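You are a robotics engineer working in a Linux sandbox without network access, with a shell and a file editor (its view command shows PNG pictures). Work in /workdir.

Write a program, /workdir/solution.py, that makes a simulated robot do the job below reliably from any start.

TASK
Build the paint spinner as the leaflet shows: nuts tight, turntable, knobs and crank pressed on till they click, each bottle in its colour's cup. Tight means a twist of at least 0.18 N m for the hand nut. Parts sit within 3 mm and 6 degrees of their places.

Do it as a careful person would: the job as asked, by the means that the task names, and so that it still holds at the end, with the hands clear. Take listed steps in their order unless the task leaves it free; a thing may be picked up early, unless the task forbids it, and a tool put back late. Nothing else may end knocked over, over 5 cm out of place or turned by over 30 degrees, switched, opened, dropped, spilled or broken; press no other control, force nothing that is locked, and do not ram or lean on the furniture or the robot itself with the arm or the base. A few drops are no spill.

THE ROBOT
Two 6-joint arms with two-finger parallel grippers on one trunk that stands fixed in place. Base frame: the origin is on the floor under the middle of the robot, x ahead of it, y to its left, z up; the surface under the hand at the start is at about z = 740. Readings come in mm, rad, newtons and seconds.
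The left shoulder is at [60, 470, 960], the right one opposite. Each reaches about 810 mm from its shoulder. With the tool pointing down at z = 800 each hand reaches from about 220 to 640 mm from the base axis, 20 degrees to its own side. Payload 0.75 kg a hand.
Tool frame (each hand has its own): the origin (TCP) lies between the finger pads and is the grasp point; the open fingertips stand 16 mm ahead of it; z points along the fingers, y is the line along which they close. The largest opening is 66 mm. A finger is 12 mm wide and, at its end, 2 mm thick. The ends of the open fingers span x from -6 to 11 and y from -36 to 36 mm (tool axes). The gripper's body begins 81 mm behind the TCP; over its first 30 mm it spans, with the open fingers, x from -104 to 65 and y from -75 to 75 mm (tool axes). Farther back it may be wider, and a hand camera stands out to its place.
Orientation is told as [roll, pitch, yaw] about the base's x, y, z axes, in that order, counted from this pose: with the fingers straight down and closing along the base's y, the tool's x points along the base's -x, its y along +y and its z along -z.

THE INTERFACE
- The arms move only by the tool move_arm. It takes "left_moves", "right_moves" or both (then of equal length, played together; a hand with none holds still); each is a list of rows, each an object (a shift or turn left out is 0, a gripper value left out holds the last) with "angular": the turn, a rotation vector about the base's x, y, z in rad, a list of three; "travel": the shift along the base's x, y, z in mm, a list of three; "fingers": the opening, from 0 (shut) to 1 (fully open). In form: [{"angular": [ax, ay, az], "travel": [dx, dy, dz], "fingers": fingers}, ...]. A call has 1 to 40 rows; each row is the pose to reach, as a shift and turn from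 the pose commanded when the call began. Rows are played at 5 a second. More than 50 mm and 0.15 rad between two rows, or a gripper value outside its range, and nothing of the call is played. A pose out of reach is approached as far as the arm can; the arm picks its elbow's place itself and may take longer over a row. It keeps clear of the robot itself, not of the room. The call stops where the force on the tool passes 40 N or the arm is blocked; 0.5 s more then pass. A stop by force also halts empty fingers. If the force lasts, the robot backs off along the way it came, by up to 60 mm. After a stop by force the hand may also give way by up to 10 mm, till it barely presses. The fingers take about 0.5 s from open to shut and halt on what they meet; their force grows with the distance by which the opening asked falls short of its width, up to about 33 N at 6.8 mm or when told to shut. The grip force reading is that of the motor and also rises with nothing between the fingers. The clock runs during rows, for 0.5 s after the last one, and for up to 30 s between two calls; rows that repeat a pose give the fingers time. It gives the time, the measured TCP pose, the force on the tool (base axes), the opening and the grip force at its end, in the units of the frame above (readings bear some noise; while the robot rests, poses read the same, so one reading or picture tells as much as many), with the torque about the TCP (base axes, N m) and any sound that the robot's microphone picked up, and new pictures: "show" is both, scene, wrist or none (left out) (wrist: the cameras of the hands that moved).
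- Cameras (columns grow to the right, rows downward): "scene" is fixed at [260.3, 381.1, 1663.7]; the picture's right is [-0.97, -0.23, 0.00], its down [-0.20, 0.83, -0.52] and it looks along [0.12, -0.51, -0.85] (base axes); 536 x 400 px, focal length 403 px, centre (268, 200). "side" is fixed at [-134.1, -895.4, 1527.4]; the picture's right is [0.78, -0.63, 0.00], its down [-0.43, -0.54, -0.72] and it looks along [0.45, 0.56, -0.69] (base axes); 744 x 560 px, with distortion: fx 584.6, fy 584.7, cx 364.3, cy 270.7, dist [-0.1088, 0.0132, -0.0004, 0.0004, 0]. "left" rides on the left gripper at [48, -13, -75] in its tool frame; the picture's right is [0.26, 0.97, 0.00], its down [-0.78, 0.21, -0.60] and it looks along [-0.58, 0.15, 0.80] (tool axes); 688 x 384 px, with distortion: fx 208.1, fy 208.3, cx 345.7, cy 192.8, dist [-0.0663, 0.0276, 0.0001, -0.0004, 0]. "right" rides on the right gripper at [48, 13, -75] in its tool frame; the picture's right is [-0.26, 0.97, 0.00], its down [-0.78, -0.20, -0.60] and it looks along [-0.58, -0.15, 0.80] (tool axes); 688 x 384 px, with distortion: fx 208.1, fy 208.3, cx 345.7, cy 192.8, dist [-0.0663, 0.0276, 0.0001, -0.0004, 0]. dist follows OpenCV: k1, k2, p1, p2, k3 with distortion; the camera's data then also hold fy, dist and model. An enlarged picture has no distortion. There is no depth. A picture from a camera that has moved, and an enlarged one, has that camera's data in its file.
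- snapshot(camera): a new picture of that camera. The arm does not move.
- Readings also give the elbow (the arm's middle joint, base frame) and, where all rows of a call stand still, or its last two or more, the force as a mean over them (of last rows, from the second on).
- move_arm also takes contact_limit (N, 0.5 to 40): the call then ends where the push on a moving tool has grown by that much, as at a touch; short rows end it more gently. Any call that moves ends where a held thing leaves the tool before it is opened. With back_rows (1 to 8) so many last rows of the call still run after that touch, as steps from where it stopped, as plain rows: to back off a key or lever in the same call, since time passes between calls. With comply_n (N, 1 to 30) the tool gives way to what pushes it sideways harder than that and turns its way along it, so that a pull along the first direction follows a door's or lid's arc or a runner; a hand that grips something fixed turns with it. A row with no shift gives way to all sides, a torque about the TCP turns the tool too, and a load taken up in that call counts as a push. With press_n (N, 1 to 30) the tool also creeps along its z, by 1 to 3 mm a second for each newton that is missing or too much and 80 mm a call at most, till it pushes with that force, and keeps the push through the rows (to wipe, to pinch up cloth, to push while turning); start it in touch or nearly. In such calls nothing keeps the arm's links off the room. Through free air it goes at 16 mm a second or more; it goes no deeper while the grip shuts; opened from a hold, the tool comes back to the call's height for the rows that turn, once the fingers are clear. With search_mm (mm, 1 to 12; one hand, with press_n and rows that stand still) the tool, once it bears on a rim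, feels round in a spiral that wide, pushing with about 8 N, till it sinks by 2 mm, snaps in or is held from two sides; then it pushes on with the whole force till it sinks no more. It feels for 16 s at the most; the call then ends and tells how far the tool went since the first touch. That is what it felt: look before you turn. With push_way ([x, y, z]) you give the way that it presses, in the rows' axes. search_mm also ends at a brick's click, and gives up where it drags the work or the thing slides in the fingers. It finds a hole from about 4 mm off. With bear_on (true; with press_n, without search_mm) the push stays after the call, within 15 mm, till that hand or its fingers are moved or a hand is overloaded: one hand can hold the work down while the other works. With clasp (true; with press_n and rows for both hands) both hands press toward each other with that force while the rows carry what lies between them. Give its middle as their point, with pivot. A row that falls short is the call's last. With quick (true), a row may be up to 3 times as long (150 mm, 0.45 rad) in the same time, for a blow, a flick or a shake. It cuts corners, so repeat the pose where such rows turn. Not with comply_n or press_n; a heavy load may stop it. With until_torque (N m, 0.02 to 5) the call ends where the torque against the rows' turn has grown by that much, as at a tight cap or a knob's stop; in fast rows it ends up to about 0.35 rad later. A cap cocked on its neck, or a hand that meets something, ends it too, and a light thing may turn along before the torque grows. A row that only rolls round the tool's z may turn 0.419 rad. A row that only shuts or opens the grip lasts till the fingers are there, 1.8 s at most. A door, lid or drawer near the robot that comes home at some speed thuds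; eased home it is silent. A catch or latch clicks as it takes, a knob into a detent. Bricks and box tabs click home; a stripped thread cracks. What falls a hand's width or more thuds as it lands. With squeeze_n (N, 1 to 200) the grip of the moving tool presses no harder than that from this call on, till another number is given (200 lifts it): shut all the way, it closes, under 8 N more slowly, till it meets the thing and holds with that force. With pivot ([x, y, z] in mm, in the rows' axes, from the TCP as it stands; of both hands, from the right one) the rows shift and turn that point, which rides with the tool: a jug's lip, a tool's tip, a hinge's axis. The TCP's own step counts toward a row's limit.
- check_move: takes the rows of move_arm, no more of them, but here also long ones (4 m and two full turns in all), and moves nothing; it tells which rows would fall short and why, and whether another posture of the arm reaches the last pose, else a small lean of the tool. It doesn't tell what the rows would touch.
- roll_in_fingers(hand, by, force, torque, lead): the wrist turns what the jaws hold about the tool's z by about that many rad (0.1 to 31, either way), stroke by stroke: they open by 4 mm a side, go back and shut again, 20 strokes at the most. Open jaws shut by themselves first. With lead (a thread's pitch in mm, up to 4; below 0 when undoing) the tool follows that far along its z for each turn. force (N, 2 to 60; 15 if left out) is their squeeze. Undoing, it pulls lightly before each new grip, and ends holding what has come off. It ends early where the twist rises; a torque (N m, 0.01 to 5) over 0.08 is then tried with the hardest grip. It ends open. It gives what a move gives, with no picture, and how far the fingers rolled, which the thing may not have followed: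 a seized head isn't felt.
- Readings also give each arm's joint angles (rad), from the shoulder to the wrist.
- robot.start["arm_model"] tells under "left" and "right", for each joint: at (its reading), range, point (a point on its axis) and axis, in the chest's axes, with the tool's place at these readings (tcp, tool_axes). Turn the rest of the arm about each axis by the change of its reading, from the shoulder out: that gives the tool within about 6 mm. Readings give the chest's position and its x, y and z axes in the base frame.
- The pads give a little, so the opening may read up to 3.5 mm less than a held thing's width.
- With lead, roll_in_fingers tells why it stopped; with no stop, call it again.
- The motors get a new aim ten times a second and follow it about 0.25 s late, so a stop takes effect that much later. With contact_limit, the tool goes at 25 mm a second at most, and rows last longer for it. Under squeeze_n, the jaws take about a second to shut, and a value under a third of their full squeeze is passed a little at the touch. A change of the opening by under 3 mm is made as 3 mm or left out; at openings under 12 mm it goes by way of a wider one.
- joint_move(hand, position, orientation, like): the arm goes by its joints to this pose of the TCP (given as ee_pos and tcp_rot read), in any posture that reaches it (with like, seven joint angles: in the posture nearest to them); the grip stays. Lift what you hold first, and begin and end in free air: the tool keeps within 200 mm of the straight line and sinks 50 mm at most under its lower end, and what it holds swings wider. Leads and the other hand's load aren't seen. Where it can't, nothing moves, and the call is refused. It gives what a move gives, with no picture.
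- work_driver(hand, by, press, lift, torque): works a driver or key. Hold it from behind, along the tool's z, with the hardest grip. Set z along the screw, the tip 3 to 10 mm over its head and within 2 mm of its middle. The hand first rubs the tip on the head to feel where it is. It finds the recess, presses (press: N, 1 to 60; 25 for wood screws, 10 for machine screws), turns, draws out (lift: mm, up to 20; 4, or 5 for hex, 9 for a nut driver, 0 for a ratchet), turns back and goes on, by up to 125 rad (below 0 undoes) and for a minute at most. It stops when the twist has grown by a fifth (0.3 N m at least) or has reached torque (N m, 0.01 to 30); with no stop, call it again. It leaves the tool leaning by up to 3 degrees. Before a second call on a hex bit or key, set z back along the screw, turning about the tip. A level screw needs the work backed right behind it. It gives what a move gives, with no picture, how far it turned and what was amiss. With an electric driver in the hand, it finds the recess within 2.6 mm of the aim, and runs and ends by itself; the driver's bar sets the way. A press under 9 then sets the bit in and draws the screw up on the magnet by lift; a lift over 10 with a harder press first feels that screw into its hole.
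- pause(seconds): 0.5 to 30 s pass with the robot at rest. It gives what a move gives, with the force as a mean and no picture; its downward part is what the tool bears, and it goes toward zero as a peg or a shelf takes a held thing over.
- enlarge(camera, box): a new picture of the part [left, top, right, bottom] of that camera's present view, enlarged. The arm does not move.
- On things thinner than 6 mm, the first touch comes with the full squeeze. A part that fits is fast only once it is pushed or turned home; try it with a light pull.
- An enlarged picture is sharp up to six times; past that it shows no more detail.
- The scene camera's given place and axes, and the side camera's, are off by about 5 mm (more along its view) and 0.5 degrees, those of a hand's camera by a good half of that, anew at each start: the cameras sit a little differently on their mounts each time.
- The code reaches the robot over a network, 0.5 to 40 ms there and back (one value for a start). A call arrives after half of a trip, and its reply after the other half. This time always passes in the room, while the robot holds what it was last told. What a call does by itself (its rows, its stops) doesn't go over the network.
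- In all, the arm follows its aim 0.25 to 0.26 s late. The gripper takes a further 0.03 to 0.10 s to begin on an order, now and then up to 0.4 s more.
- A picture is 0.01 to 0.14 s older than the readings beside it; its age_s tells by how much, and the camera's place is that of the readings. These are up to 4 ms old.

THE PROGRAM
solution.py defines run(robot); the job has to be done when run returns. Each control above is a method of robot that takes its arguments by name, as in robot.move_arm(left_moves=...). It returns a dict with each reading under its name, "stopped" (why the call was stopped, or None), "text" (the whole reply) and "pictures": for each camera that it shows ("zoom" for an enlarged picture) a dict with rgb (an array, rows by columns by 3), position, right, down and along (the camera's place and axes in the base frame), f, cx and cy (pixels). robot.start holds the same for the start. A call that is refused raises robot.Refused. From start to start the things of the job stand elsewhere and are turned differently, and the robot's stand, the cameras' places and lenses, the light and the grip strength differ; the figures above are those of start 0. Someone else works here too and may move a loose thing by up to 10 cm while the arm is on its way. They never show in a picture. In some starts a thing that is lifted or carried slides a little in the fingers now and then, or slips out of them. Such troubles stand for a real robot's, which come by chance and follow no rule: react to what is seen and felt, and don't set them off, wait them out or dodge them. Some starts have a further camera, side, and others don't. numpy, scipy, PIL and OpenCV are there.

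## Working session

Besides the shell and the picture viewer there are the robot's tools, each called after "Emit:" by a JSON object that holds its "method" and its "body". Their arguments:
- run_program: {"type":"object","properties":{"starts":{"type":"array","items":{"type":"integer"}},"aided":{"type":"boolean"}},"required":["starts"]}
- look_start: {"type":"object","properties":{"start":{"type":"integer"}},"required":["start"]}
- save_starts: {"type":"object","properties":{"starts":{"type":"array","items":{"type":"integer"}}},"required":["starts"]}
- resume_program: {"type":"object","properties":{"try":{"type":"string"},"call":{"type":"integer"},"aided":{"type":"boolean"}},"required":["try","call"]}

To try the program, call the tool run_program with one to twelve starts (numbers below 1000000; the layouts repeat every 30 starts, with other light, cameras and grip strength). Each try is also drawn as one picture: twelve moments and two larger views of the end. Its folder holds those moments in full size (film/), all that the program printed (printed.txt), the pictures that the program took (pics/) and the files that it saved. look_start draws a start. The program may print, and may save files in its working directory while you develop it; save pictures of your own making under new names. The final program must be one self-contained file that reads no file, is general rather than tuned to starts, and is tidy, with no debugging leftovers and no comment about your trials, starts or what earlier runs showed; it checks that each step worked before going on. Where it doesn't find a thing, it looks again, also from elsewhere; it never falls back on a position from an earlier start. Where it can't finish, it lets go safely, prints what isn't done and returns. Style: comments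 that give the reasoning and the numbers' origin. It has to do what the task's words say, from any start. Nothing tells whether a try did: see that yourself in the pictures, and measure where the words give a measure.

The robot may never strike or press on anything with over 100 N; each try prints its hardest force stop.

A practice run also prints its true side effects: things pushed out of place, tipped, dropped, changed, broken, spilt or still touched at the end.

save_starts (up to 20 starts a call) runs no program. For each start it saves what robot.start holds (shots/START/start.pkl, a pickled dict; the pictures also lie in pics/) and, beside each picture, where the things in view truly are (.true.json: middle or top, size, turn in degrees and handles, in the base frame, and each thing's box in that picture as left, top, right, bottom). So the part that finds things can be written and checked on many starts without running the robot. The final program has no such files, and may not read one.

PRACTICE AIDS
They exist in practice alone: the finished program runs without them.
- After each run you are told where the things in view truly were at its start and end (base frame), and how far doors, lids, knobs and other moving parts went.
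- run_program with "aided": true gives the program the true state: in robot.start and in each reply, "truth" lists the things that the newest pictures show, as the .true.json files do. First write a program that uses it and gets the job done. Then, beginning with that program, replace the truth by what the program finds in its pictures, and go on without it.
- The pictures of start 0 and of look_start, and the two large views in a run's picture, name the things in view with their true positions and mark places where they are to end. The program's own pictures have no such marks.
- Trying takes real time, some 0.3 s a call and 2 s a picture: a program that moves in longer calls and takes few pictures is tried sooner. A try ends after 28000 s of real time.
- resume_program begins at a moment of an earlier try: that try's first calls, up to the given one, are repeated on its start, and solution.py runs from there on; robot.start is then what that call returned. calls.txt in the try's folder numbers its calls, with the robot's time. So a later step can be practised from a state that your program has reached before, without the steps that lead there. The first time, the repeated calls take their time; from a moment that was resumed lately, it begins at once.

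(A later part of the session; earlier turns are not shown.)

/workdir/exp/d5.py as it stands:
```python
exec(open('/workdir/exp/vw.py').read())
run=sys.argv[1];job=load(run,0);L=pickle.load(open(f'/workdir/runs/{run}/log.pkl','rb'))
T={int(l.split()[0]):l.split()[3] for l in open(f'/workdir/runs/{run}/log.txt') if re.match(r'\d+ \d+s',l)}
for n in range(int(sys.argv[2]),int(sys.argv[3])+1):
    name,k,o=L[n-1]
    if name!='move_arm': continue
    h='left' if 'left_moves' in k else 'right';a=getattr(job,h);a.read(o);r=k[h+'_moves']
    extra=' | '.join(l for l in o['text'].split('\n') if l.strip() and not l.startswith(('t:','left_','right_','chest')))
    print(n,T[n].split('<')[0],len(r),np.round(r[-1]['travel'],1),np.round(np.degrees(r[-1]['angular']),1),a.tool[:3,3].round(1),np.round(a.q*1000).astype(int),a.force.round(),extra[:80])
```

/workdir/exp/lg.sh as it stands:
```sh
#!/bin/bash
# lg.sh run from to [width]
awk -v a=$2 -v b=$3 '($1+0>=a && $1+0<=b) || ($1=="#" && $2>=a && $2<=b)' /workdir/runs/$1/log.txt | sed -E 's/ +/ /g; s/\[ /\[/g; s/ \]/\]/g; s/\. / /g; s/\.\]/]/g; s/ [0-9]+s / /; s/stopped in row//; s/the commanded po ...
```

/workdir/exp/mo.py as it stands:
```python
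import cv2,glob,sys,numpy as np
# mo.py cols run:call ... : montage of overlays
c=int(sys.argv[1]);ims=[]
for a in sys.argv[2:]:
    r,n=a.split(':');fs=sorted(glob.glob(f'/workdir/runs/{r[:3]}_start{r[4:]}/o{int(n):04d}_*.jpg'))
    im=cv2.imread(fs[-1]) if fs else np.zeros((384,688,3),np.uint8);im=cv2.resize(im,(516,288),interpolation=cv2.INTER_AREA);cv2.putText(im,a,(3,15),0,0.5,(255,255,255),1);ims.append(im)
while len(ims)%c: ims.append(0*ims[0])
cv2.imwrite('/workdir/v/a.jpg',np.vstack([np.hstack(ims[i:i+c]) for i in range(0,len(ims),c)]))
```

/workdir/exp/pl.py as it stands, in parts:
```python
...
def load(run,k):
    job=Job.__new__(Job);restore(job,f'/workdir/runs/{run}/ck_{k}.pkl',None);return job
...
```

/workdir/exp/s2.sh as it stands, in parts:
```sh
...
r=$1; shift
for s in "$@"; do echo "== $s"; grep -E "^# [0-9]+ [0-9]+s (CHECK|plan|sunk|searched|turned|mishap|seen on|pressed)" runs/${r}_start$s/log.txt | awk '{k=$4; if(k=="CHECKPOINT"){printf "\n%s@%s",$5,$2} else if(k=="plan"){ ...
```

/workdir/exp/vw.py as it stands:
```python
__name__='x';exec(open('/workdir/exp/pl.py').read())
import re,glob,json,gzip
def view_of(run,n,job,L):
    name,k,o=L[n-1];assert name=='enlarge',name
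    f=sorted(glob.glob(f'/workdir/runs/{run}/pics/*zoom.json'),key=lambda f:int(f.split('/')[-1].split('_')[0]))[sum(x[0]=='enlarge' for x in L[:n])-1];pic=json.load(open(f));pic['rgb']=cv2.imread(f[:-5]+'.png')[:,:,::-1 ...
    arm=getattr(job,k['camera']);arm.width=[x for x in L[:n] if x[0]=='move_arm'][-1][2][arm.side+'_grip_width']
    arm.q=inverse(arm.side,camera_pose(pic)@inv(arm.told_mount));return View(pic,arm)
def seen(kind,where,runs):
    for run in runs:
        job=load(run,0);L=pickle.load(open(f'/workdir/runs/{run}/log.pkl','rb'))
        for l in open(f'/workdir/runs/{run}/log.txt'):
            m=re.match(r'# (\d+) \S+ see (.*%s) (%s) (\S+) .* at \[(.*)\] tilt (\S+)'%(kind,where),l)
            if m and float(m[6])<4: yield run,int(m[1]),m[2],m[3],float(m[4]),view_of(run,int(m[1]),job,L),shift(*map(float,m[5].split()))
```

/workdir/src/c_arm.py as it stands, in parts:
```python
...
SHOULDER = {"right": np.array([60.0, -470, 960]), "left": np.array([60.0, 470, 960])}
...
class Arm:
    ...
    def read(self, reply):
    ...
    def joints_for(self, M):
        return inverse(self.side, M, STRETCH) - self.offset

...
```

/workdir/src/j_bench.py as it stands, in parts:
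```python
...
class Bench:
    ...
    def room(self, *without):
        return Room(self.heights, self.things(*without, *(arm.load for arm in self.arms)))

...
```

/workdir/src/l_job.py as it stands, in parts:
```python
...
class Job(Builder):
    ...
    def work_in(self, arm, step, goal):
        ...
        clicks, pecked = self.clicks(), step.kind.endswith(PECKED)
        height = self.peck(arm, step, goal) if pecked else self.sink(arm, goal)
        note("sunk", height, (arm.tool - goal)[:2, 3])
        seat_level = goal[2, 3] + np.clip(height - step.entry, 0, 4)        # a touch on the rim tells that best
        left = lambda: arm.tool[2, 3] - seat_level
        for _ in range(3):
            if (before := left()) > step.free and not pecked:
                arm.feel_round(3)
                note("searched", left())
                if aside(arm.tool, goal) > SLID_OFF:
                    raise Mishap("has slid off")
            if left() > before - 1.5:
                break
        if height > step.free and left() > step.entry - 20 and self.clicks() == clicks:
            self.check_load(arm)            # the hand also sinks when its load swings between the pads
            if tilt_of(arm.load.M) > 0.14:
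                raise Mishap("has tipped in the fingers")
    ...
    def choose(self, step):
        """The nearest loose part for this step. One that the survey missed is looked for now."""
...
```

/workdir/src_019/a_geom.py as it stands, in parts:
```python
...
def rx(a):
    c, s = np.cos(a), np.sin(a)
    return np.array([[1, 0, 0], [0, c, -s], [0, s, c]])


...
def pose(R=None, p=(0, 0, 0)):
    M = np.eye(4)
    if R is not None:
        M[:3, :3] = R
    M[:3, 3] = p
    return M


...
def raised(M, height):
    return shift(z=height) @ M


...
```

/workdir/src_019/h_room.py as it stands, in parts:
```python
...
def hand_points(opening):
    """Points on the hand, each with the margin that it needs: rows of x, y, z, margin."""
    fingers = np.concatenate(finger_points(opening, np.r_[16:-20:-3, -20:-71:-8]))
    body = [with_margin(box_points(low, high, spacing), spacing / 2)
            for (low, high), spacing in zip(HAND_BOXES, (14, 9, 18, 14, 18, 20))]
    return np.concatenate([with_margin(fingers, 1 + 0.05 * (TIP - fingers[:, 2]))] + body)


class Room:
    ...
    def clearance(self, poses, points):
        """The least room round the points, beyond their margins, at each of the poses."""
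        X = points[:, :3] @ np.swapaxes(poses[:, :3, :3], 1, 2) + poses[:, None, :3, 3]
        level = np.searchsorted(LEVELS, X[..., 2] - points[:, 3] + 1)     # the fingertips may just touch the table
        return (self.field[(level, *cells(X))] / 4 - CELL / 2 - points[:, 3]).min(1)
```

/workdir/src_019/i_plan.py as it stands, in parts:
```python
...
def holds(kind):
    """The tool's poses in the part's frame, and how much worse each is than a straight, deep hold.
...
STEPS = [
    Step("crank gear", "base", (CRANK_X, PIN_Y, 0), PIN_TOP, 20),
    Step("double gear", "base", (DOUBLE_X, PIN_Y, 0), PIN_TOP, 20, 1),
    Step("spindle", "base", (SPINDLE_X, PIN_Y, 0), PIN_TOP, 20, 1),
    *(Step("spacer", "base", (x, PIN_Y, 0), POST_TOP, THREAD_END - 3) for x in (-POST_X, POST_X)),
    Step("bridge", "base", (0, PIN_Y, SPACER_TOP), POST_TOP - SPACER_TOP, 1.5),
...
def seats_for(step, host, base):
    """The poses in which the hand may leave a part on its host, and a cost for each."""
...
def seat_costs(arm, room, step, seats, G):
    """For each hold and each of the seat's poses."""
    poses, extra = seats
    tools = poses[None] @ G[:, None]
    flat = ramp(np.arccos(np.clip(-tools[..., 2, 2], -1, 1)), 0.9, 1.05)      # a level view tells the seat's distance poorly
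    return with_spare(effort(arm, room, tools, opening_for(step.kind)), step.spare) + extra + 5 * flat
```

```bash
cd /workdir && for d in runs/01[6-9]_start* runs/020_start*; do echo "$(basename $d | sed 's/_start/:/') $(awk '/CHECKPOINT 5$/,/CHECKPOINT 6$/' $d/log.txt | grep -E '^# .*(plan|sunk|searched|seen on|mishap|insert)' | sed -E 's/^# [0-9]+ [0-9]+s //; s/plan bridge \S+ (.)\S+ \S+ (\S+) \[ *(\S+).*/P\1 \2 \3/; s/sunk (\S+) .*/su\1/; s/searched /se/; s/seen on seat (\S+) \[ *\S+ +\S+ +(\S+) *\] \[ *\S+ +(\S+).*/SEEN \1 h\2 t\3/' | tr '\n' ' ' | cut -c1-200)"; done; rm -f v/a.jpg; python3 exp/mo.py 2 020_203:368 020_156:371 020_156:368 020_203:353
```

```text
016:32 Pr 0.00 1. su21.66 se4.37 se0.06 SEEN 0.91 h1.88 t-0.42 
016:33 Pr 0.00 1. su1.51 se0.21 SEEN 0.94 h1.91 t-0.44 
016:36 Pr 10.00 -0.61 su3.69 se2.64 SEEN 0.93 h1.65 t0.91 
016:37 Pr 0.00 -1. su0.05 SEEN 0.92 h-0.07 t-0.04 
016:39 Pr 0.00 1. su4.94 se0.65 SEEN 0.68 h0.87 t0.17 
016:41 Pr 0.00 -21. su19.70 se3.52 se-1.34 SEEN 0.92 h-0.16 t-0.26 
016:44 Pr 0.00 1. su4.54 se-0.00 SEEN 0.68 h0.72 t0.19 
016:48 Pr 0.00 1. mishap stopped in row 3 (right hand): the held thing left the tool; the commanded pose is now the measured one Pr 10.00 27.42 su2.11 se0.74 SEEN 0.89 h0.94 t0.01 
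016:50 Pr 20.00 -15.59 su4.36 se6.47 SEEN 0.79 h3.53 t0.69 SEEN 0.81 h1.37 t-0.1 
016:51 mishap is out of reach mishap is out of reach Pr 10.00 33.47 su4.79 se0.19 SEEN 0.76 h0.22 t-0.16 
016:53 Pr 30.00 -5.38 su20.08 se12.47 se-2.73 SEEN 0.87 h-0.05 t-0.16 
016:58 Pr 0.00 -19. su6.04 se1.34 SEEN 0.88 h1.92 t-0.22 
017:31 Pr 0.00 1. su15.56 se2.11 se-0.97 SEEN 0.89 h0.32 t0.43 
017:34 Pr 0.00 1. su-0.06 SEEN 0.73 h0.09 t0.16 
017:35 Pr 0.00 31. su20.38 se10.09 se3.67 se-0.86 SEEN 0.65 h1.14 t-0.17 
017:38 Pr 0.00 51. su21.04 se6.97 se1.25 SEEN 0.96 h2.06 t-0.04 
017:40 Pr 0.00 1. su4.94 se-1.17 SEEN 0.93 h0.62 t0.04 
017:42 Pr 0.00 1. su12.92 se0.19 SEEN 0.78 h0.1 t0.23 
017:43 Pr 0.00 1. su-0.13 SEEN 0.73 h0.37 t0.26 
017:45 Pr 10.00 -22.58 su20.24 se2.79 se0.41 SEEN 0.94 h0.42 t-0.32 
017:46 Pr 0.00 1. su1.85 se-0.26 SEEN 0.74 h-0.06 t-0.03 
017:47 Pr 0.00 1. su5.06 se0.70 SEEN 0.93 h1.41 t-0.24 
017:49 Pr 10.00 2.58 su20.69 se4.46 se3.62 SEEN 0.76 h0.81 t0.08 
017:52 Pr 10.00 2.58 su2.06 se1.97 SEEN 0.80 h0.23 t0.1 
018:54 Pr 0.00 1. su4.46 se0.53 SEEN 0.82 h0.45 t0.16 
018:55 Pr 0.00 1. su4.45 se0.31 SEEN 0.69 h0.17 t0.12 
018:56 Pr 10.00 -2.58 su4.45 se-0.19 SEEN 0.90 h0.89 t-0.24 
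018:57 Pr 0.00 1. su21.38 se10.61 se0.01 SEEN 0.96 h0.85 t-0.1 
018:59 Pr 10.00 2.58 su0.16 SEEN 0.90 h0.93 t0.05 
018:62 Pr 0.00 1. su22.72 se11.08 se0.09 SEEN 0.90 h2.25 t-0.09 
018:66 Pr 10.00 -0.61 su11.96 se0.40 SEEN 0.70 h0.63 t-2.06 SEEN 0.79 h0.13 t-0.55 
018:69 Pr 0.00 1. su3.38 se0.83 SEEN 0.77 h1.39 t0.24 
018:70 Pr 0.00 1. su4.56 se-0.33 SEEN 0.40 h-0.7 t0.18 SEEN 0.89 h0.77 t-0.33 
018:80 Pr 20.00 -15.59 su19.92 se-0.17 SEEN 0.77 h0.17 t-0.08 
018:81 Pr 0.00 51. mishap stopped in row 4 (right hand): the held thing left the tool; the commanded pose is now the measured one Pr 0.00 31. su3.69 se-0.52 SEEN 0.91 h-0.21 t-0.2 
018:83 
019:113 
019:126 Pr 10.00 -0.61 su3.68 se1.21 SEEN 0.89 h1.29 t0.22 
019:143 Pr 20.00 -22.53 mishap sits badly in the hand mishap lost sight of the base Pr 20.00 -22.53 mishap sits badly in the hand mishap lost sight of the base Pr 20.00 -22.53 mishap sits badly in the hand mi
019:63 Pr 0.00 1. mishap lost sight of the base mishap lost sight of the base Pr 0.00 1. su5.68 se1.53 se-0.03 SEEN 0.82 h0.75 t-0.68 
019:67 Pr 0.00 -1. su21.95 se2.01 se-0.12 SEEN 0.93 h1.75 t0.24 
019:71 Pr 0.00 -21. su11.94 se10.35 se9.67 SEEN 0.91 h0.15 t-0.08 
019:74 Pr 0.00 1. su0.32 SEEN 0.68 h0.8 t0.24 
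019:78 Pr 0.00 1. su20.31 se4.64 se4.57 SEEN 0.91 h0.99 t-0.16 
019:82 Pr 10.00 2.58 su17.97 se17.10 insert: won't go on mishap won't go on mishap lost sight of the base Pr 10.00 2.58 su20.96 se4.16 se0.76 SEEN 0.84 h0.76 t0.03 
019:88 Pr 0.00 -19. su2.42 se0.02 SEEN 0.92 h2.41 t-0.33 
019:92 Pr 0.00 1. su22.44 se2.02 se-0.50 SEEN 0.91 h1.58 t-0.45 
019:96 Pr 10.00 -0.61 su22.27 se10.68 se0.29 SEEN 0.90 h2.32 t-0.18 
020:104 Pr 0.00 1. su19.16 se-0.12 SEEN 0.75 h0.1 t0.18 
020:108 Pr 10.00 2.58 su2.73 se0.41 SEEN 0.94 h1.07 t-0.12 
020:109 Pr 10.00 2.58 su3.62 se3.36 SEEN 0.79 h2.1 t-0.13 
020:111 Pr 0.00 51. su21.38 se4.35 se0.19 SEEN 0.83 h0.8 t-0.12 
020:112 Pr 10.00 2.58 su7.95 se5.83 se2.49 se1.50 SEEN 0.80 h0.08 t-0.05 
020:156 Pr 0.00 1. su2.01 se1.33 SEEN 0.80 h2.41 t-1.1 
020:173 Pr 20.00 -2.53 su-0.40 SEEN 0.87 h-0.56 t-0.01 
020:203 Pr 20.00 -2.53 su0.23 SEEN 0.78 h2.53 t-1.43 
020:60 Pr 0.00 1. su5.02 se0.42 SEEN 0.91 h1. t0.03 
020:93 Pr 0.00 1. mishap lost sight of the base mishap lost sight of the base Pr 20.00 -4.41 su-0.58 SEEN 0.90 h-0.21 t0.42 
020:97 Pr 0.00 -1. su2.97 se3.90 SEEN 0.88 h0.99 t0.09 
020:99 Pr 0.00 1. su0.58 SEEN 0.75 h0.79 t0.2 
```

View /workdir/v/a.jpg

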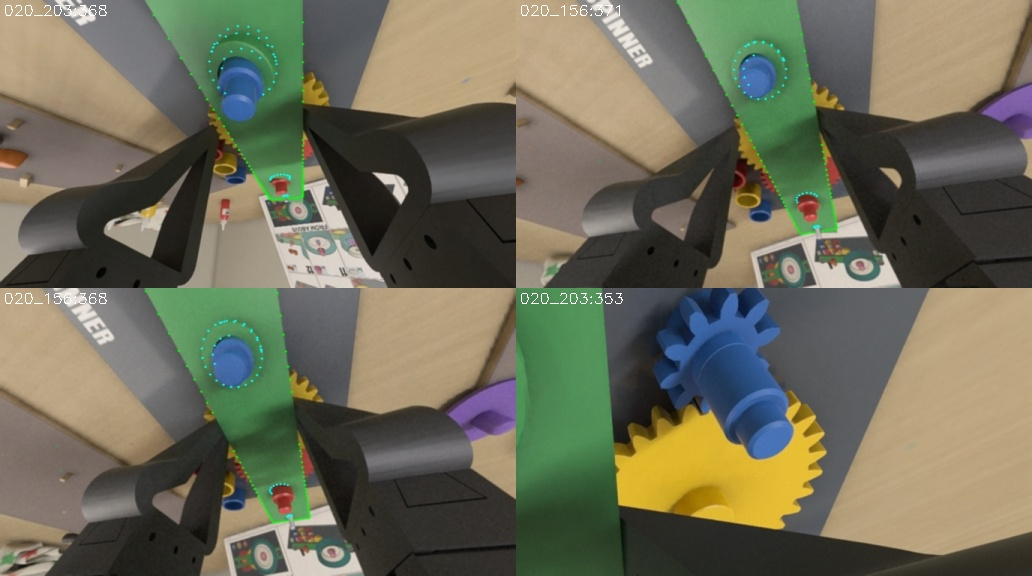

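```bash
cd /workdir && exp/lg.sh 020_start156 369 376 190 12; exp/lg.sh 020_start203 366 373 190 12; for d in runs/01[7-9]_start* runs/020_start*; do echo "$(basename $d | sed 's/_start/:/') $(awk '/CHECKPOINT 5$/,/CHECKPOINT 6$/' $d/log.txt | grep -B1 -A1 -E 'fingers<let_go' | grep -v '^#' | tail -2 | sed -E 's/.* p\[(.*)\] F\[(.*)\] M.* (w\S+ g\S+).*/[\1] F[\2] \3/' | tr '\n' ' ' | tr -s ' ')"; done
```

```text
369 r fingers<let_go r1 [0 0 0] p[513.3 -153.9 786.6] F[0 2 11] M[-0.28 0.13 0.09] w54.0 g0 
370 r let_go<insert r6 [4.1 1.3 48.1] p[508.6 -158.7 795.1] F[5 7 -7] M[-0.01 -0.13 -0.09] w55.9 g3 
# 371 seen on seat 0.80 [0.32 -1.3 2.41] [0.11 -1.1 0.55] [0.8 0.76]
# 371 CHECKPOINT 6
372 r travel<look_from_above r3 [-2 -2.1 51.1] p[508.6 -162.4 849.5] F[-0 0 -3] M[0.07 -0.08 0.01] w54.7 g0 
373 r swing_to<travel r12 [-74.1 -287.1 -18.4] p[439.4 -444 848.6] F[5 1 -1] M[0.04 0.16 0.01] w65.8 g0 
# 374 see nut inspect 0.94 d [-0.92 -1.48 0.02] [-0.42 -1.22 0.56] at [440.61 -429.25 748.82] tilt 1.38
# 374 plan nut 0.02 right 0.08 0.00 [0.93 -0.36 18] None
375 r swing_to<travel r6 [5.1 12.8 -7.9] p[443.9 -432.3 850.9] F[-4 -1 -0] M[0.01 -0.1 0] w37.7 g0 
376 r travel<grasp r3 [-4.1 0.5 -50.3] p[443.9 -432.6 804.6] F[1 0 2] M[-0.02 0.11 -0.04] w37.7 g0 
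366 r fingers<let_go r1 [0 0 0] p[548.7 -103.6 789.8] F[-5 -5 4] M[0.09 -0.08 0.02] w55.0 g0 
367 r let_go<insert r6 [3.4 2.5 48.3] p[544.3 -106.2 801.1] F[1 0 -5] M[0.03 -0.07 0.02] w55.4 g0 
# 368 seen on seat 0.78 [0.29 -0.5 2.53] [-0.28 -1.43 -0] [0.78]
# 368 CHECKPOINT 6
369 r travel<park r16 [-52.7 -49.1 264.6] p[503.1 -144.7 1075.6] F[-0 1 -2] M[0.1 -0.06 0.02] w55.0 g0 
370 r swing_to<travel r18 [-231.5 -430.3 6.7] p[263 -581.3 1108.7] F[2 -1 3] M[0 0.04 -0.03] w55.0 g0 
371 l swing_to<travel r14 [80.5 -360 -2.6] p[346.1 212.7 1098.3] F[-3 2 -2] M[0.08 0.1 -0.01] w65.5 g0 
372 l travel<look_from_above r13 [1.5 4.1 -265] p[345.7 212.2 839.1] F[1 -1 2] M[0.07 0.05 -0.01] w65.5 g0 
# 373 see nut inspect 0.95 d [5.47 -2.09 1.9] [1.73 1.59 -2.41] at [344.33 199.82 738.83] tilt 1.25
# 373 plan nut 0.82 left 0.06 20.00 [-3.23 -0.83 22.59] None
017:31 [ 435. -290. 789.4] F[-6. -2. 3.] w55.2 g0 [ 439.8 -290. 807.9] F[-0. -0. -2.] w55.2 g0 
017:34 [ 485.7 -190.1 791.9] F[-5. -4. 2.] w55.1 g0 [ 485.8 -189.8 815.8] F[-1. -1. -3.] w55.1 g0 
017:35 [ 477.5 -313.4 793.3] F[2. 1. 2.] w55.2 g0 [ 472. -316.1 812.3] F[-0. 0. -2.] w55.2 g0 
017:38 [ 537.7 -311.1 794.1] F[ 0. -0. 1.] w55.1 g0 [ 537.2 -310.7 818.3] F[-1. -0. -2.] w55.1 g0 
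017:40 [ 498.5 -179.1 788.7] F[-0. -0. 1.] w55.2 g0 [ 498.5 -180. 813.1] F[-1. -1. -2.] w55.2 g0 
017:42 [ 481.7 -273.1 792.8] F[0. 0. 2.] w55.2 g0 [ 482.1 -272.1 817.7] F[-0. -0. -2.] w55.2 g0 
017:43 [492.8 -82.2 789. ] F[-5. -6. 3.] w55.0 g0 [493.4 -82.1 807.9] F[ 0. 0. -3.] w55.0 g0 
017:45 [ 479.1 -342.4 796.2] F[-1. -0. -0.] w55.1 g0 [ 478.5 -342.3 818.6] F[-0. -0. -3.] w55.1 g0 
017:46 [ 501. -321.2 794.7] F[-0. -0. 2.] w54.9 g0 [ 500.6 -321.4 818.9] F[ 0. -0. -3.] w54.9 g0 
017:47 [ 400.8 -332.1 791.5] F[2. 2. 2.] w55.1 g0 [ 401.3 -337.3 823.5] F[-1. -0. -3.] w55.1 g0 
017:49 [504.6 -83.3 800.2] F[-5. -4. 0.] w55.3 g0 [504.8 -82.4 823.3] F[ 4. 2. -2.] w55.3 g0 
017:52 [499.7 -86.3 794.6] F[-2. -2. -0.] w55.0 g0 [499. -86.4 815.9] F[-1. -1. -3.] w55.0 g0 
018:54 [ 528.9 -314.1 791. ] F[-3. -1. 1.] w55.0 g0 [ 531. -312.2 820.3] F[ 0. -0. -2.] w55.0 g0 
018:55 [ 510.1 -208.8 792.7] F[-0. -0. 1.] w55.2 g0 [ 511.4 -208.7 818.3] F[-1. -0. -3.] w55.2 g0 
018:56 [ 484. -279.3 793.9] F[3. 1. 2.] w55.1 g0 [ 484.4 -279. 818.1] F[-0. 0. -2.] w55.1 g0 
018:57 [ 428.6 -105.4 792.1] F[1. 1. 2.] w55.1 g0 [ 429.6 -105.4 814.7] F[-1. -1. -2.] w55.1 g0 
018:59 [502.1 -94.9 796. ] F[1. 1. 1.] w55.0 g0 [501.3 -94.7 820.3] F[ 1. 1. -2.] w55.0 g0 
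018:62 [ 480.5 -137.2 790.9] F[1. 1. 2.] w55.1 g0 [ 480.3 -136.7 815.6] F[ 1. 0. -2.] w55.1 g0 
018:66 [ 536.6 -134.9 798.1] F[-0. 0. 2.] w55.1 g0 [ 536.4 -134.7 820.9] F[-0. -0. -2.] w55.1 g0 
018:69 [ 484.1 -233.2 792.3] F[2. 1. 2.] w55.2 g0 [ 484.2 -233.6 816.5] F[ 0. 0. -2.] w55.2 g0 
018:70 [ 500.3 -182.6 789. ] F[1. 2. 4.] w55.1 g0 [ 497.4 -186. 808.4] F[ 1. 1. -6.] w55.3 g0 
018:80 [531.5 -73.9 793.3] F[1. 1. 0.] w55.1 g0 [531. -74.3 817.5] F[-1. -0. -2.] w55.1 g0 
018:81 [ 495.1 -160.2 796.8] F[4. 4. 1.] w55.3 g0 [ 491.4 -165.7 828.5] F[ 0. -0. -2.] w55.1 g0 
018:83 
019:113 
019:126 [ 536.9 -135.3 793. ] F[-2. -1. 2.] w54.9 g0 [ 536.8 -134.4 816.8] F[-0. 0. -2.] w54.9 g0 
019:143 [ 589.7 -511.6 765.3] F[-1. -1. 11.] w54.8 g0 [ 588.8 -511.7 789.3] F[-0. 0. -2.] w55.0 g0 
019:63 [ 560.2 -201.3 794.8] F[2. 2. 0.] w55.3 g0 [ 562.9 -206.4 803.6] F[ 0. 4. -4.] w55.6 g1 
019:67 [ 491.9 -187. 793. ] F[-1. -1. 1.] w55.2 g0 [ 491.6 -188.3 816.7] F[-0. -1. -3.] w55.2 g0 
019:71 [ 415.5 -337.3 802.6] F[4. 5. 2.] w55.8 g1 [ 413.4 -340.7 832.9] F[-1. 0. -3.] w55.1 g0 
019:74 [ 517.1 -180.1 792. ] F[0. 1. 4.] w55.1 g0 [ 519. -179.9 814.1] F[-0. -0. -2.] w55.1 g0 
019:78 [ 521.3 -130.8 801.3] F[0. 0. 1.] w55.1 g0 [ 520.9 -131.2 819.3] F[ 0. 1. -2.] w55.1 g0 
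019:82 [499.7 -87.6 797.6] F[-4. -3. -0.] w55.2 g0 [499.2 -88.3 819.3] F[-1. -1. -2.] w55.2 g0 
019:88 [ 467.1 -219. 788. ] F[-0. 0. 0.] w54.7 g0 [ 467.9 -219.1 821.5] F[ 2. 1. -2.] w54.7 g0 
019:92 [ 478.4 -136.1 793. ] F[1. 1. 2.] w55.1 g0 [ 478.6 -136.8 817.3] F[ 1. 1. -2.] w55.1 g0 
019:96 [ 538.3 -136.1 795. ] F[-4. -3. 2.] w55.1 g0 [ 538.6 -135.6 818.1] F[-0. -0. -2.] w55.1 g0 
020:104 [ 515.7 -177.5 791.8] F[3. 2. 2.] w55.1 g0 [ 515.8 -177.8 815.2] F[-0. -0. -2.] w55.1 g0 
020:108 [ 498.7 -147.3 797.9] F[2. 1. 3.] w55.1 g0 [ 498.9 -147.1 822. ] F[ 0. -0. -2.] w55.1 g0 
020:109 [505.1 -80.7 801.5] F[-3. -2. 0.] w55.0 g0 [504.9 -80.7 821.2] F[ 0. -0. -2.] w55.0 g0 
020:111 [ 503.7 -171.1 801. ] F[1. 1. 2.] w55.3 g0 [ 503.5 -171.3 825.9] F[-1. -1. -2.] w55.3 g0 
020:112 [498.7 -87.5 794.6] F[2. 1. 3.] w55.3 g0 [497.7 -88.6 813. ] F[ 5. 3. -2.] w55.3 g0 
020:156 [ 513.3 -153.9 786.6] F[ 0. 2. 11.] w54.0 g0 [ 508.6 -158.7 795.1] F[ 5. 7. -7.] w55.9 g3 
020:173 [ 547.7 -103.1 790.1] F[ 2. 3. 10.] w55.0 g0 [ 547.8 -104.2 809. ] F[ 1. 1. -2.] w55.0 g0 
020:203 [ 548.7 -103.6 789.8] F[-5. -5. 4.] w55.0 g0 [ 544.3 -106.2 801.1] F[ 1. 0. -5.] w55.4 g0 
020:60 [ 438.1 -278.7 793.2] F[-0. -0. 2.] w55.0 g0 [ 439.2 -278.3 819.4] F[ 0. 1. -2.] w55.0 g0 
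020:93 [ 534.8 -211.9 796.7] F[0. 0. 1.] w55.1 g0 [ 535.7 -211.3 821.4] F[-0. -0. -2.] w55.1 g0 
020:97 [ 493.8 -187.1 795.6] F[-3. -2. 0.] w55.4 g0 [ 494.7 -186.8 816. ] F[-0. -0. -2.] w55.4 g0 
020:99 [ 482.9 -235.3 789.7] F[-1. -1. 5.] w55.0 g0 [ 483.5 -234.4 811.7] F[-0. -0. -3.] w55.0 g0 
```

```bash
cd /workdir && awk '/CHECKPOINT 10$/,0' runs/020_start104/log.txt | grep -E '^#|fingers' | grep -v "see base" | cut -c1-200 | sed -E 's/ +/ /g' | head -80
```

```text
# 1014 1733s CHECKPOINT 10
# 1019 1746s see dish inspect 0.93 d [0.54 0.32 0.03] [0.14 0.48 0.29] at [353.03 251.24 744.13] tilt 0.16
# 1019 1746s plan dish 2.13 left 0.05 48.36 [-36.75 -45.83 18.23] None
# 1022 1751s see dish grasp 0.96 d [ 0.26 -0.16 -0.02] [0.95 0.86 0.13] at [353.96 252.11 744.33] tilt 0.35
1027 1758s l fingers<grasp r1 [0. 0. 0.] p[319.4 205.4 764.5] F[-0. -0. 4.] M[ 0.02 -0.02 -0.03] w0.4 g33 {'squeeze_n': 7} 
# 1030 1760s see dish check_load 0.98 d [ 2. -2.65 0.41] [-0.2 1.69 3.39] at [352.53 255.02 775.81] tilt 3.87
# 1030 1760s mishap sits badly in the hand
# 1032 1762s see dish check_load 0.97 d [-0.06 -0.04 0.02] [ 0.03 0.12 -0.02] at [343.18 244.06 791.34] tilt 3.79
# 1035 1769s mishap sits badly in the hand
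# 1036 1769s see dish check_load 0.90 d [-0.29 0.53 -0.73] [ 0.64 -3.12 -2.36] at [452.13 -35.23 993.74] tilt 59.87
1045 1789s l fingers<let_go r1 [0. 0. 0.] p[340. 193.5 768.7] F[ 0. -0. 0.] M[0.07 0.07 0.03] w8.9 g0 
# 1052 1805s see dish inspect 0.93 d [-0.27 0.54 0.01] [ 0.28 0.29 -2.18] at [355.25 252.31 743.94] tilt 0.16
# 1052 1805s plan dish 3.43 left 0.04 45.00 [-58.71 -8.33 18.99] [506. 56. 746.]
# 1055 1811s see dish grasp 0.95 d [-0.45 -0.15 -0.06] [-0.02 -0.92 0.58] at [355.21 251.4 744.58] tilt 0.43
1060 1818s l fingers<grasp r1 [0. 0. 0.] p[413.7 244. 765.8] F[ 5. -2. -0.] M[-0.07 -0.06 -0.03] w0.7 g33 
# 1063 1821s see dish check_load 0.89 d [2.49 2.67 0.85] [ 0.02 -0.49 4.19] at [354.04 251.92 777.89] tilt 3.59
1072 1837s l fingers<let_go r1 [0. 0. 0.] p[523. 111.5 766.8] F[-1. 1. 1.] M[-0.04 -0.03 0.03] w9.2 g0 
# 1076 1843s see dish inspect 0.92 d [ 0.52 -0.03 0.02] [ 2.65 1.18 -0.99] at [510.81 56.67 745.96] tilt 0.36
# 1076 1843s plan dish 0.53 right 0.08 45.00 [-51.71 -29.01 18.99] None
# 1081 1861s see dish grasp 0.33 d [0. 0. 0.] [0. 0. 0.] at [510.81 56.66 745.95] tilt 0.08
# 1081 1861s mishap isn't where it was
1082 1862s r fingers<back_off r1 [0. 0. 0.] p[428.1 35.3 788.5] F[-2. -4. 2.] M[-0.02 -0.04 -0.06] w15.9 g0 
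# 1091 1885s see dish inspect 0.11 d [0. 0. 0.] [0. 0. 0.] at [510.81 56.66 745.95] tilt 0.08
# 1106 1905s see dish inspect 0.94 d [-0.03 0.4 0.01] [-1.25 0.34 -0.81] at [511.62 128.05 744.69] tilt 0.20
# 1106 1905s plan dish 2.43 left 0.05 48.36 [-23. 54.06 18.23] None
# 1110 1915s see dish grasp 0.91 d [-0.11 -0.66 -0.12] [ 0.64 -1.78 0.23] at [512.24 126.28 744.98] tilt 0.70
1116 1922s l fingers<grasp r1 [0. 0. 0.] p[490.2 180.5 764. ] F[-4. 1. 3.] M[-0.01 0. -0.01] w2.2 g5 
# 1119 1925s see dish check_load 0.91 d [-2.49 -4.17 -0.73] [-1.82 -0.68 4.92] at [511.35 125.31 780.17] tilt 5.54
# 1119 1925s mishap sits badly in the hand
# 1121 1927s see dish check_load 0.89 d [0.11 0.02 0.02] [-0. 0.05 0. ] at [504.47 138.36 794.75] tilt 5.28
1129 1941s l fingers<let_go r1 [0. 0. 0.] p[357. 234.5 764.2] F[ 0. -0. 0.] M[ 0. -0.03 -0.01] w8.1 g0 
# 1136 1956s see dish inspect 0.94 d [ 0.54 -0.24 0.01] [ 0.71 1.19 -3.14] at [342.63 180.34 743.36] tilt 0.15
# 1136 1956s plan dish 2.36 left 0.04 48.36 [ 6.3 58.41 18.23] None
# 1141 1970s see dish grasp 0.88 d [-0.36 0.16 0.08] [-0.22 -0.88 1.09] at [342.4 179.46 744.51] tilt 0.35
1147 1978s l fingers<grasp r1 [0. 0. 0.] p[365.2 234.2 763.1] F[ 1. -0. 4.] M[-0.02 0.09 -0.02] w2.6 g8 
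# 1150 1980s see dish check_load 0.81 d [-2.45 1.06 0.08] [0.63 0.71 1.4 ] at [342.86 179.41 776.27] tilt 2.97
# 1150 1980s mishap sits badly in the hand
# 1152 1982s see dish check_load 0.73 d [0.02 0.05 0.01] [-0.05 -0.13 -0.07] at [347.56 192.2 790.52] tilt 3.06
# 1156 1996s mishap sits badly in the hand
# 1157 1996s see dish check_load 0.86 d [ 0.08 0.04 -0.07] [-0.27 0.01 0.03] at [454.29 -34.21 999.17] tilt 59.03
1164 2011s l fingers<let_go r1 [0. 0. 0.] p[318. 125.7 766.1] F[ 1. -2. 0.] M[0.07 0.04 0.03] w9.2 g0 
# 1171 2026s see dish inspect 0.94 d [ 0.82 -0.11 0.04] [ 0.02 -1.5 -1.49] at [342.93 175.77 743.71] tilt 0.23
# 1171 2026s plan dish 2.49 left 0.06 48.36 [ -9.36 -58.35 18.72] None
# 1174 2031s see dish grasp 0.88 d [-0.35 -0.05 -0.08] [-0.56 -1.18 0.39] at [342.34 174.61 744.19] tilt 0.32
1180 2038s l fingers<grasp r1 [0. 0. 0.] p[377. 222.3 763.9] F[ 3. 1. 11.] M[-0.11 0.18 -0.02] w2.2 g14 
# 1183 2041s see dish check_load 0.86 d [-3.08 -0.11 -0.62] [-0.97 0.78 2.85] at [340.02 175.26 775.06] tilt 3.13
# 1183 2041s mishap sits badly in the hand
# 1185 2043s see dish check_load 0.87 d [ 0.21 -0.17 -0.05] [0.11 0.3 0.04] at [347.5 185.95 790.54] tilt 2.98
# 1188 2050s mishap sits badly in the hand
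# 1188 2050s Traceback (most recent call last):
1195 2066s l fingers<let_go r1 [0. 0. 0.] p[400.5 174.6 766.4] F[ 1. -0. 0.] M[ 0.01 0.09 -0.03] w9.6 g0 
```

```bash
cd /workdir && for d in runs/01[7-9]_start* runs/020_start*; do echo "$(basename $d | sed 's/_start/:/') $(awk '/CHECKPOINT 10$/,/CHECKPOINT 11$/' $d/log.txt | grep -E '^# .*(plan|mishap|insert|check_load)' | sed -E 's/^# [0-9]+ [0-9]+s //; s/plan dish (\S+) (.)\S+ \S+ (\S+) \[.*\] (None|\[).*/P\2 \1 \3 \4/; s/see dish check_load.*tilt (\S+)/t\1/' | tr '\n' ' ' | cut -c1-150)"; done | head -50; cat > exp/d14.py <<'EOF'
exec(open('/workdir/exp/vw.py').read())
job=load('020_start104',10);step=STEPS[10];part=job.choose(step);room=job.room(part);seats=seats_for(step,job.fitted[step.host].M,job.base.M)
G,own=holds('dish')
for arm in job.arms:
  print(arm.side,np.linalg.norm((seats[0][0,:3,3]-SHOULDER[arm.side])[:2]))
  for skew in (0,-4,4):
    G2=pose(rx(np.radians(skew)))@G
    G2[:,:3,3]=G[:,:3,3]
    c=seat_costs(arm,room,step,seats,G2);print(skew,c.min(1),c.argmin(1))
    k=c.min(1).argmin();T=seats[0][c[k].argmin()]@G2[k];print('    ',arm.joints_for(T),arm.joints_for(raised(T,60)),room.clearance(T[None],hand_points(9)))
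EOF
python3 exp/d14.py
```

```text
017:31 Pr 1.16 45.86 None t2.68 t12.56 t12.09 t11.68 
017:34 Pl 1.39 48.36 None t4.42 mishap sits badly in the hand t4.42 t11.90 t12.24 t11.55 
017:35 Pr 1.19 45.86 None t3.96 t12.14 t12.32 t10.51 
017:38 Pr 0.38 45.00 None t4.58 t12.07 t11.85 t11.80 
017:40 Pl 4.47 45.00 [ t3.06 Pr 1.21 45.86 None t2.49 t12.56 t12.45 t11.30 
017:42 Pr 0.74 45.00 None t4.14 t12.61 t12.00 t11.48 
017:43 Pl 0.48 45.86 None t3.95 t11.89 t12.43 t11.80 
017:45 Pr 0.39 45.00 None t3.94 t11.27 t11.76 t11.89 
017:46 Pr 1.57 45.86 None t3.09 t11.65 t12.11 t11.72 
017:47 Pr 2.83 45.86 None t3.91 t11.93 t12.06 t11.81 
017:49 Pl 0.36 45.00 None t5.00 t11.65 t11.97 t11.68 
017:52 Pl 0.46 45.00 None t3.95 t12.96 t11.31 t9.46 
018:54 Pr 0.35 45.00 None t4.27 t12.32 t12.12 t11.68 
018:55 Pr 2.03 45.00 None t5.19 t12.02 t12.22 t9.83 
018:56 Pr 0.89 45.00 None t8.50 t12.09 t12.16 t12.03 
018:57 Pl 0.33 45.00 None t4.50 t11.39 t11.73 t11.67 
018:59 Pl 0.43 45.00 None t5.89 t12.14 t12.17 t10.41 
018:62 Pl 0.44 45.00 None t3.09 t12.22 t11.71 t11.83 
018:66 Pl 0.51 45.86 None t4.52 t13.27 t12.51 t2.10 
018:69 Pr 2.25 45.86 None t3.08 t12.17 t11.76 t11.69 
018:70 Pl 3.73 45.00 [ t2.22 Pr 0.51 45.00 None t3.35 t11.61 t11.84 t11.43 
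018:80 Pl 0.43 45.00 None t5.68 t11.75 t12.36 t9.13 
018:81 Pl 0.34 45.00 None t3.06 t11.98 t12.48 t10.53 
018:83 
019:113 
019:126 Pr 0.77 45.86 None t4.12 t12.19 t11.79 t11.27 
019:143 
019:63 Pl 3.73 45.86 [ t3.92 Pr 0.68 45.86 None t4.04 t12.50 t12.16 t11.52 
019:67 Pl 0.94 48.36 None t3.65 t12.15 t11.97 t12.05 
019:71 Pr 1.28 45.86 None t4.41 t11.81 t11.75 t11.42 
019:74 Pl 2.48 48.36 None t3.23 mishap sits badly in the hand t3.40 mishap sits badly in the hand t60.30 Pl 2.48 48.36 None t5.46 mishap sits badly in the ha
019:78 Pl 0.43 45.00 None t3.17 t12.29 t13.01 t11.46 
019:82 Pl 0.36 45.00 None t4.16 t12.47 t11.55 t11.25 
019:88 Pr 1.28 45.86 None t2.73 t12.14 t11.69 t11.08 
019:92 Pl 0.38 45.00 None t2.64 t11.68 t12.13 t11.75 
019:96 Pl 0.66 45.86 None t3.78 t12.30 t12.39 t10.22 
020:104 Pl 2.13 48.36 None t3.87 mishap sits badly in the hand t3.79 mishap sits badly in the hand t59.87 Pl 3.43 45.00 [ t3.59 Pr 0.53 45.00 None mishap isn'
020:108 Pl 0.38 45.00 None t5.78 t12.57 t12.58 t11.91 
020:109 Pl 0.39 45.00 None t3.49 t12.39 t12.41 t11.01 
020:111 Pl 0.38 45.00 None t5.31 t12.96 t11.87 t12.23 
020:112 Pl 1.11 48.36 None t5.39 t11.42 t12.03 t11.63 
020:156 Pl 0.81 45.86 None t7.99 t11.53 t12.81 t10.22 
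020:173 Pl 0.33 45.00 None t3.00 t12.06 t11.98 t11.49 
020:203 
020:60 Pr 0.65 45.00 None t5.24 t11.42 t11.47 t11.56 
020:93 Pl 3.36 45.00 [ t3.19 Pr 0.40 45.00 None t4.34 t11.72 t11.56 t12.13 
020:97 Pl 0.80 48.36 None t3.46 t11.60 t12.06 t11.96 
020:99 Pr 1.98 45.00 None t2.99 t12.18 t12.31 t11.07 
right 567.2150568989709
0 [0.58 0.19 0.14 0.06 0.12 0.22 0.87 0.19 0.13 0.07 0.15 0.41] [12 13 13 10  9  9  7 17 17 18 19 20]
     [ 0.94  0.84  1.08 -0.62  1.27  0.26] [ 0.94  0.77  1.01 -0.6   1.39  0.18] [11.7]
-4 [ inf 0.3  0.13 0.07 0.13 0.33 1.54 0.27 0.23 0.19 0.26 0.29] [ 0 11 11 10  9  8  8 17 17 18 19 20]
     [ 0.96  0.85  1.08 -0.69  1.28  0.31] [ 0.96  0.78  1.02 -0.67  1.39  0.22] [11.7]
4 [0.77 0.23 0.15 0.1  0.16 0.25 0.47 0.24 0.12 0.05 0.14 0.28] [15 12 13 10 11  8  7 17 17 18 19 21]
     [0.41 0.6  1.51 0.58 0.84 0.23] [0.41 0.51 1.45 0.52 0.96 0.33] [11.7]
left 755.8567458479693
0 [0.57 1.47  inf  inf  inf 1.44 0.74 1.35  inf  inf  inf 1.58] [11 11  0  0  0  7  7  7  0  0  0 11]
     [-0.9   1.02  0.82 -0.36  0.61 -1.72] [-0.9   0.95  0.75 -0.3   0.74 -1.8 ] [3.35]
-4 [1.53 0.33 0.34 0.61 0.37 0.29 1.45 0.26 0.37 0.62 0.39 0.33] [11 10 10  9  8  7  8  7  8  9 10 10]
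     [-0.89  1.01  0.82  0.01  0.6   1.96] [-0.89  0.94  0.74  0.01  0.74  1.96] [8.15]
4 [1.15  inf  inf  inf  inf  inf 1.02  inf  inf  inf  inf  inf] [11  0  0  0  0  0  6  0  0  0  0  0]
     [-0.89  1.06  0.71  0.08  0.66  2.17] [-0.89  1.    0.62  0.07  0.81  2.18] [5.25]
```

```bash
cd /workdir && python3 exp/d5.py 020_start104 1027 1046 | cut -c1-170; exp/lg.sh 020_start104 1031 1036 330 12; grep -n "def within_range" -A6 src/*.py
```

```text
1027 fingers 1 [0. 0. 0.] [0. 0. 0.] [319.4 205.4 764.5] [-1085   834  1576   570  1443  -788] [-0. -0.  4.] left joints allow a turn about the tool's z of: [3.84, -2.269
1028 take 5 [ 2.3 -3.6 21.9] [-1.1 -0.8  0.1] [318.6 206.2 771.2] [-1086   821  1578   567  1461  -787] [ 2. -4. -3.] left joints allow a turn about the tool's z of: [3.8
1029 take 3 [-0.3  0.7 22. ] [ 0. -0.  0.] [318.3 207.  792.2] [-1085   768  1594   565  1492  -766] [ 2. -4. -3.] left joints allow a turn about the tool's z of: [3.665,
1031 back_off 6 [ -9.1 -15.9  16. ] [-0.8 -0.3 -0.3] [309.  195.6 808. ] [-1114   746  1569   544  1543  -759] [-0.  1. -2.] left joints allow a turn about the tool's z o
1033 travel 12 [ -4.6   8.9 231.7] [ 0.  -0.1  0.2] [ 306.1  194.7 1037.8] [-1120   397  1328   613  2041  -436] [-1.  1. -3.] left joints allow a turn about the tool's z
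1034 swing_to 15 [ 104.1 -217.5   -8. ] [-59.8   4.3 -30.7] [ 408.8  -21.  1039.1] [-951  603  821   -1 1268  -13] [-2.  4. -1.] left joints allow a turn about the tool's
1037 swing_to 19 [-75.  216.9   8.7] [59.9  8.8 48.3] [ 346.8  182.2 1032.1] [-964  586  982  457 2187 -521] [ 5. -6.  0.] left hand out of reach, approached as far as th
1038 travel 13 [  -5.3    6.7 -245.2] [ 4.7 -0.6  3.4] [334.1 195.6 801.6] [-970  851 1345  372 1685 -845] [-3.  4.  2.] left joints allow a turn about the tool's z of: [
1039 sink 5 [ 5.7  0.2 -5.9] [0.9 0.5 0.2] [338.5 194.4 793.5] [-965  887 1311  378 1693 -845] [-3.  4.  1.] left joints allow a turn about the tool's z of: [3.84, -2.094
1040 sink 5 [ 0.6 -1.8 -8.1] [-0.6  0.3 -0.2] [339.5 193.3 786.6] [-964  907 1297  377 1689 -845] [-3.  4.  2.] left joints allow a turn about the tool's z of: [3.84, -2.
1041 sink 5 [-3.1  4.  -8.6] [ 0.4  0.7 -0.2] [339.3 192.9 779.9] [-963  918 1297  372 1672 -841] [ 1. -2.  1.] left joints allow a turn about the tool's z of: [3.84, -2.
1042 sink 5 [-0.8  0.5 -6.9] [ 0.4 -0.3 -0.2] [338.  195.3 771.5] [-963  937 1298  373 1665 -845] [-1.  1.  1.] left joints allow a turn about the tool's z of: [3.84, -2.
1043 sink 4 [ 2.9 -5.1 -3.1] [-0.9 -0.9  0.1] [339.8 193.6 768.7] [-964  944 1291  377 1657 -860] [-3.  3.  6.] left joints allow a turn about the tool's z of: [3.84, -2.
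1044 sink 3 [-0.4 -0.2 -0.1] [-0.1  0.3 -0.1] [339.8 193.4 768.6] [-964  944 1290  377 1657 -860] [-2.  2.  6.] left joints allow a turn about the tool's z of: [3.84, -2.
1045 fingers 1 [0. 0. 0.] [0. 0. 0.] [340.  193.5 768.7] [-965  944 1291  379 1656 -861] [ 0. -0.  0.] left joints allow a turn about the tool's z of: [3.84, -2.094]
1046 let_go 6 [ -3.1 -20.1  35.7] [-1.3 -1.4 -0. ] [333.2 177.3 786.5] [-994  931 1243  364 1718 -859] [-1.  1. -2.] left joints allow a turn about the tool's z of: [3.84
1031 l back_off<recover r6 [-9.1 -15.9 16] p[309 195.6 808] F[-0 1 -2] M[-0.14 -0.03 -0.05] w0.4 g33 
# 1032 see dish check_load 0.97 d [-0.06 -0.04 0.02] [0.03 0.12 -0.02] at [343.18 244.06 791.34] tilt 3.79
1033 l travel<look_from_above r12 [-4.6 8.9 231.7] p[306.1 194.7 1037.8] F[-1 1 -3] M[-0.08 -0.02 -0.01] w0.4 g33 
1034 l swing_to<travel r15 [104.1 -217.5 -8] p[408.8 -21 1039.1] F[-2 4 -1] M[0.09 0.06 0.01] w0.4 g33 
# 1035 see base find_base_again 0.92 d [-0.3 0.31 0.06] [0.43 -2.38 2.22]
# 1035 mishap sits badly in the hand
# 1036 see dish check_load 0.90 d [-0.29 0.53 -0.73] [0.64 -3.12 -2.36] at [452.13 -35.23 993.74] tilt 59.87
src/e_cal.py:76:def within_range(q):
src/e_cal.py-77-    return ((q > JOINT_LOW) & (q < JOINT_HIGH)).all(-1)
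src/e_cal.py-78-
src/e_cal.py-79-
src/e_cal.py-80-# Where the wrist goes for the calibration, well above all things on the table: its distance from
src/e_cal.py-81-# the shoulder, its bearing from the base's (toward the robot's middle), its height and the hand's roll.
src/e_cal.py-82-CALIBRATION_POSES = [(330, 0, 1130, 0), (450, 0.25, 1170, -0.7), (230, 0.1, 1120, -1.6), (380, -0.1, 1260, -2.4),
```

```bash
cd /workdir && awk '/CHECKPOINT 5$/,/CHECKPOINT 6$/' runs/020_start93/log.txt | grep -E '^#|travel<bring' | cut -c1-170 | sed -E 's/ +/ /g' | head -30; grep -h "see base see_host" runs/01[89]_start*/log.txt runs/020_start*/log.txt | awk '{print $7}' | sort -n | head -20 | tr '\n' ' '; ls runs/020_start93/o03[3-9]*base* runs/020_start156/o035*
```

```text
# 299 471s CHECKPOINT 5
# 302 477s see bridge inspect 0.98 d [-1.21 -2.17 -0.04] [-0.12 -0.11 3.63] at [ 582.71 -578.13 756.63] tilt 1.38
# 302 477s plan bridge 0.03 right 0.04 0.00 [ 1. 0. 11.] None
# 305 482s see bridge grasp 0.98 d [-0.16 0.07 -0.05] [-0.64 -0.04 -0.39] at [ 581.92 -578.06 756.62] tilt 0.21
# 314 492s see bridge check_load 0.93 d [-0.22 -0.56 0.1 ] [ 1.48 -0.39 0.08] at [ 584.32 -578.17 786.74] tilt 0.62
315 495s r travel<bring_over r5 [-4.2 0.7 82.7] p[ 584.6 -578.8 877.1] F[ 0. 0. -3.] M[-0.04 -0.11 0. ] w45.1 g33 
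# 318 498s mishap lost sight of the base
# 319 498s see bridge check_load 0.91 d [0.04 0.01 0.02] [-0.12 -0.13 0.1 ] at [ 491.81 -133.89 870.54] tilt 0.49
324 512s r travel<bring_over r9 [ 23.1 17.2 -180.4] p[ 476. -115.6 879.4] F[1. 1. 0.] M[-0.11 0.04 -0.02] w45.1 g33 
# 326 512s mishap lost sight of the base
# 327 512s see bridge check_load 0.90 d [ 0.01 0.03 -0.04] [ 0.07 -0.01 -0.03] at [ 476.78 -115.19 869.84] tilt 0.59
# 338 535s see base find_base_again 0.89 d [-0.13 -0.03 -0.1 ] [ 0.45 0.58 -1.69]
# 341 540s see bridge inspect 0.98 d [-1.07 0.35 -0.1 ] [0. 0.29 0.46] at [ 583.46 -578.86 756.84] tilt 1.26
# 341 540s plan bridge 1.39 right 0.04 20.00 [-4.41 -0. 12.09] None
# 344 549s see bridge grasp 0.97 d [ 0.05 -0.16 -0.06] [ 0.7 -1.11 0.22] at [ 584.12 -579.87 757.08] tilt 0.13
# 353 559s see bridge check_load 0.91 d [ 0.37 -0.14 0.01] [-0.38 -0.99 -0.83] at [ 581.3 -581. 784.39] tilt 0.62
354 562s r travel<bring_over r5 [-4.4 0.5 93.6] p[ 577.9 -581.5 889.6] F[ 0. -0. -3.] M[-0.03 -0.08 0.01] w45.1 g33 
359 579s r travel<bring_over r3 [ -1.9 -0.9 -59.4] p[ 612.5 -257.6 838.4] F[ 1. -0. 0.] M[-0.01 0.06 0.01] w45.1 g33 
# 361 579s see base see_host 0.89 d [ 0.22 -0.35 -0.08] [-0.24 -0.69 1.31]
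# 362 579s see bridge check_load 0.82 d [ 0.18 0.1 -0.08] [-0.08 -0.02 -0.28] at [ 615.89 -257.8 823.31] tilt 0.50
363 580s r travel<bring_over r1 [ 6.6 2.4 33.1] p[ 611.8 -258.6 839.4] F[ 1. -0. -3.] M[ 0.06 -0.05 0.04] w45.1 g33 
# 365 582s see bridge check_load 0.85 d [-0.19 -0.07 0.03] [0.05 0.05 0.15] at [ 539.55 -208.95 830.03] tilt 0.51
# 367 584s over [ 0.32 -0.15 33.36] [ 0.12 -0.29 0.12]
# 373 593s sunk -0.58 [0.4 0.45]
# 376 596s seen on seat 0.90 [ 0.53 0.34 -0.21] [-0.06 0.42 0.01] [0.9]
# 376 596s CHECKPOINT 6
0.51 0.52 0.54 0.54 0.59 0.59 0.60 0.62 0.62 0.63 0.64 0.64 0.64 0.65 0.65 0.65 0.65 0.66 0.66 0.66 runs/020_start156/o0351_055_bridge.jpg
runs/020_start156/o0356_056_base.jpg
runs/020_start156/o0356_057_pin.jpg
runs/020_start156/o0357_058_bridge.jpg
runs/020_start93/o0338_054_base.jpg
runs/020_start93/o0361_058_base.jpg
runs/020_start93/o0396_066_base.jpg
```

```bash
cd /workdir && rm -f v/a.jpg; python3 exp/mo.py 2 020_93:318 020_93:326 020_156:356 020_93:361; for d in runs/01[89]_start* runs/020_start*; do awk -v n=$(basename $d) '/CHECKPOINT/{ck=$NF} /see base see_host/{if ($7<0.67) printf "%s ck%s #%s %s | ", n, ck, $2, $7}' $d/log.txt; done | sed 's/_start/:/g'
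```

```text
018:54 ck15 #1086 0.66 | 018:55 ck1 #161 0.66 | 018:59 ck1 #158 0.64 | 018:66 ck5 #369 0.60 | 018:66 ck6 #406 0.64 | 018:66 ck7 #600 0.66 | 018:66 ck11 #970 0.54 | 018:66 ck13 #1077 0.54 | 018:66 ck15 #1300 0.66 | 018:70 ck15 #1340 0.66 | 018:81 ck1 #157 0.65 | 019:63 ck5 #343 0.51 | 019:63 ck16 #1560 0.59 | 019:67 ck1 #153 0.65 | 019:71 ck2 #277 0.64 | 019:96 ck16 #1499 0.65 | 020:104 ck1 #154 0.65 | 020:156 ck5 #356 0.62 | 020:156 ck7 #781 0.62 | 020:156 ck16 #1834 0.63 | 020:173 ck16 #1454 0.52 | 020:60 ck5 #291 0.59 | 020:97 ck0 #124 0.66 | 
```

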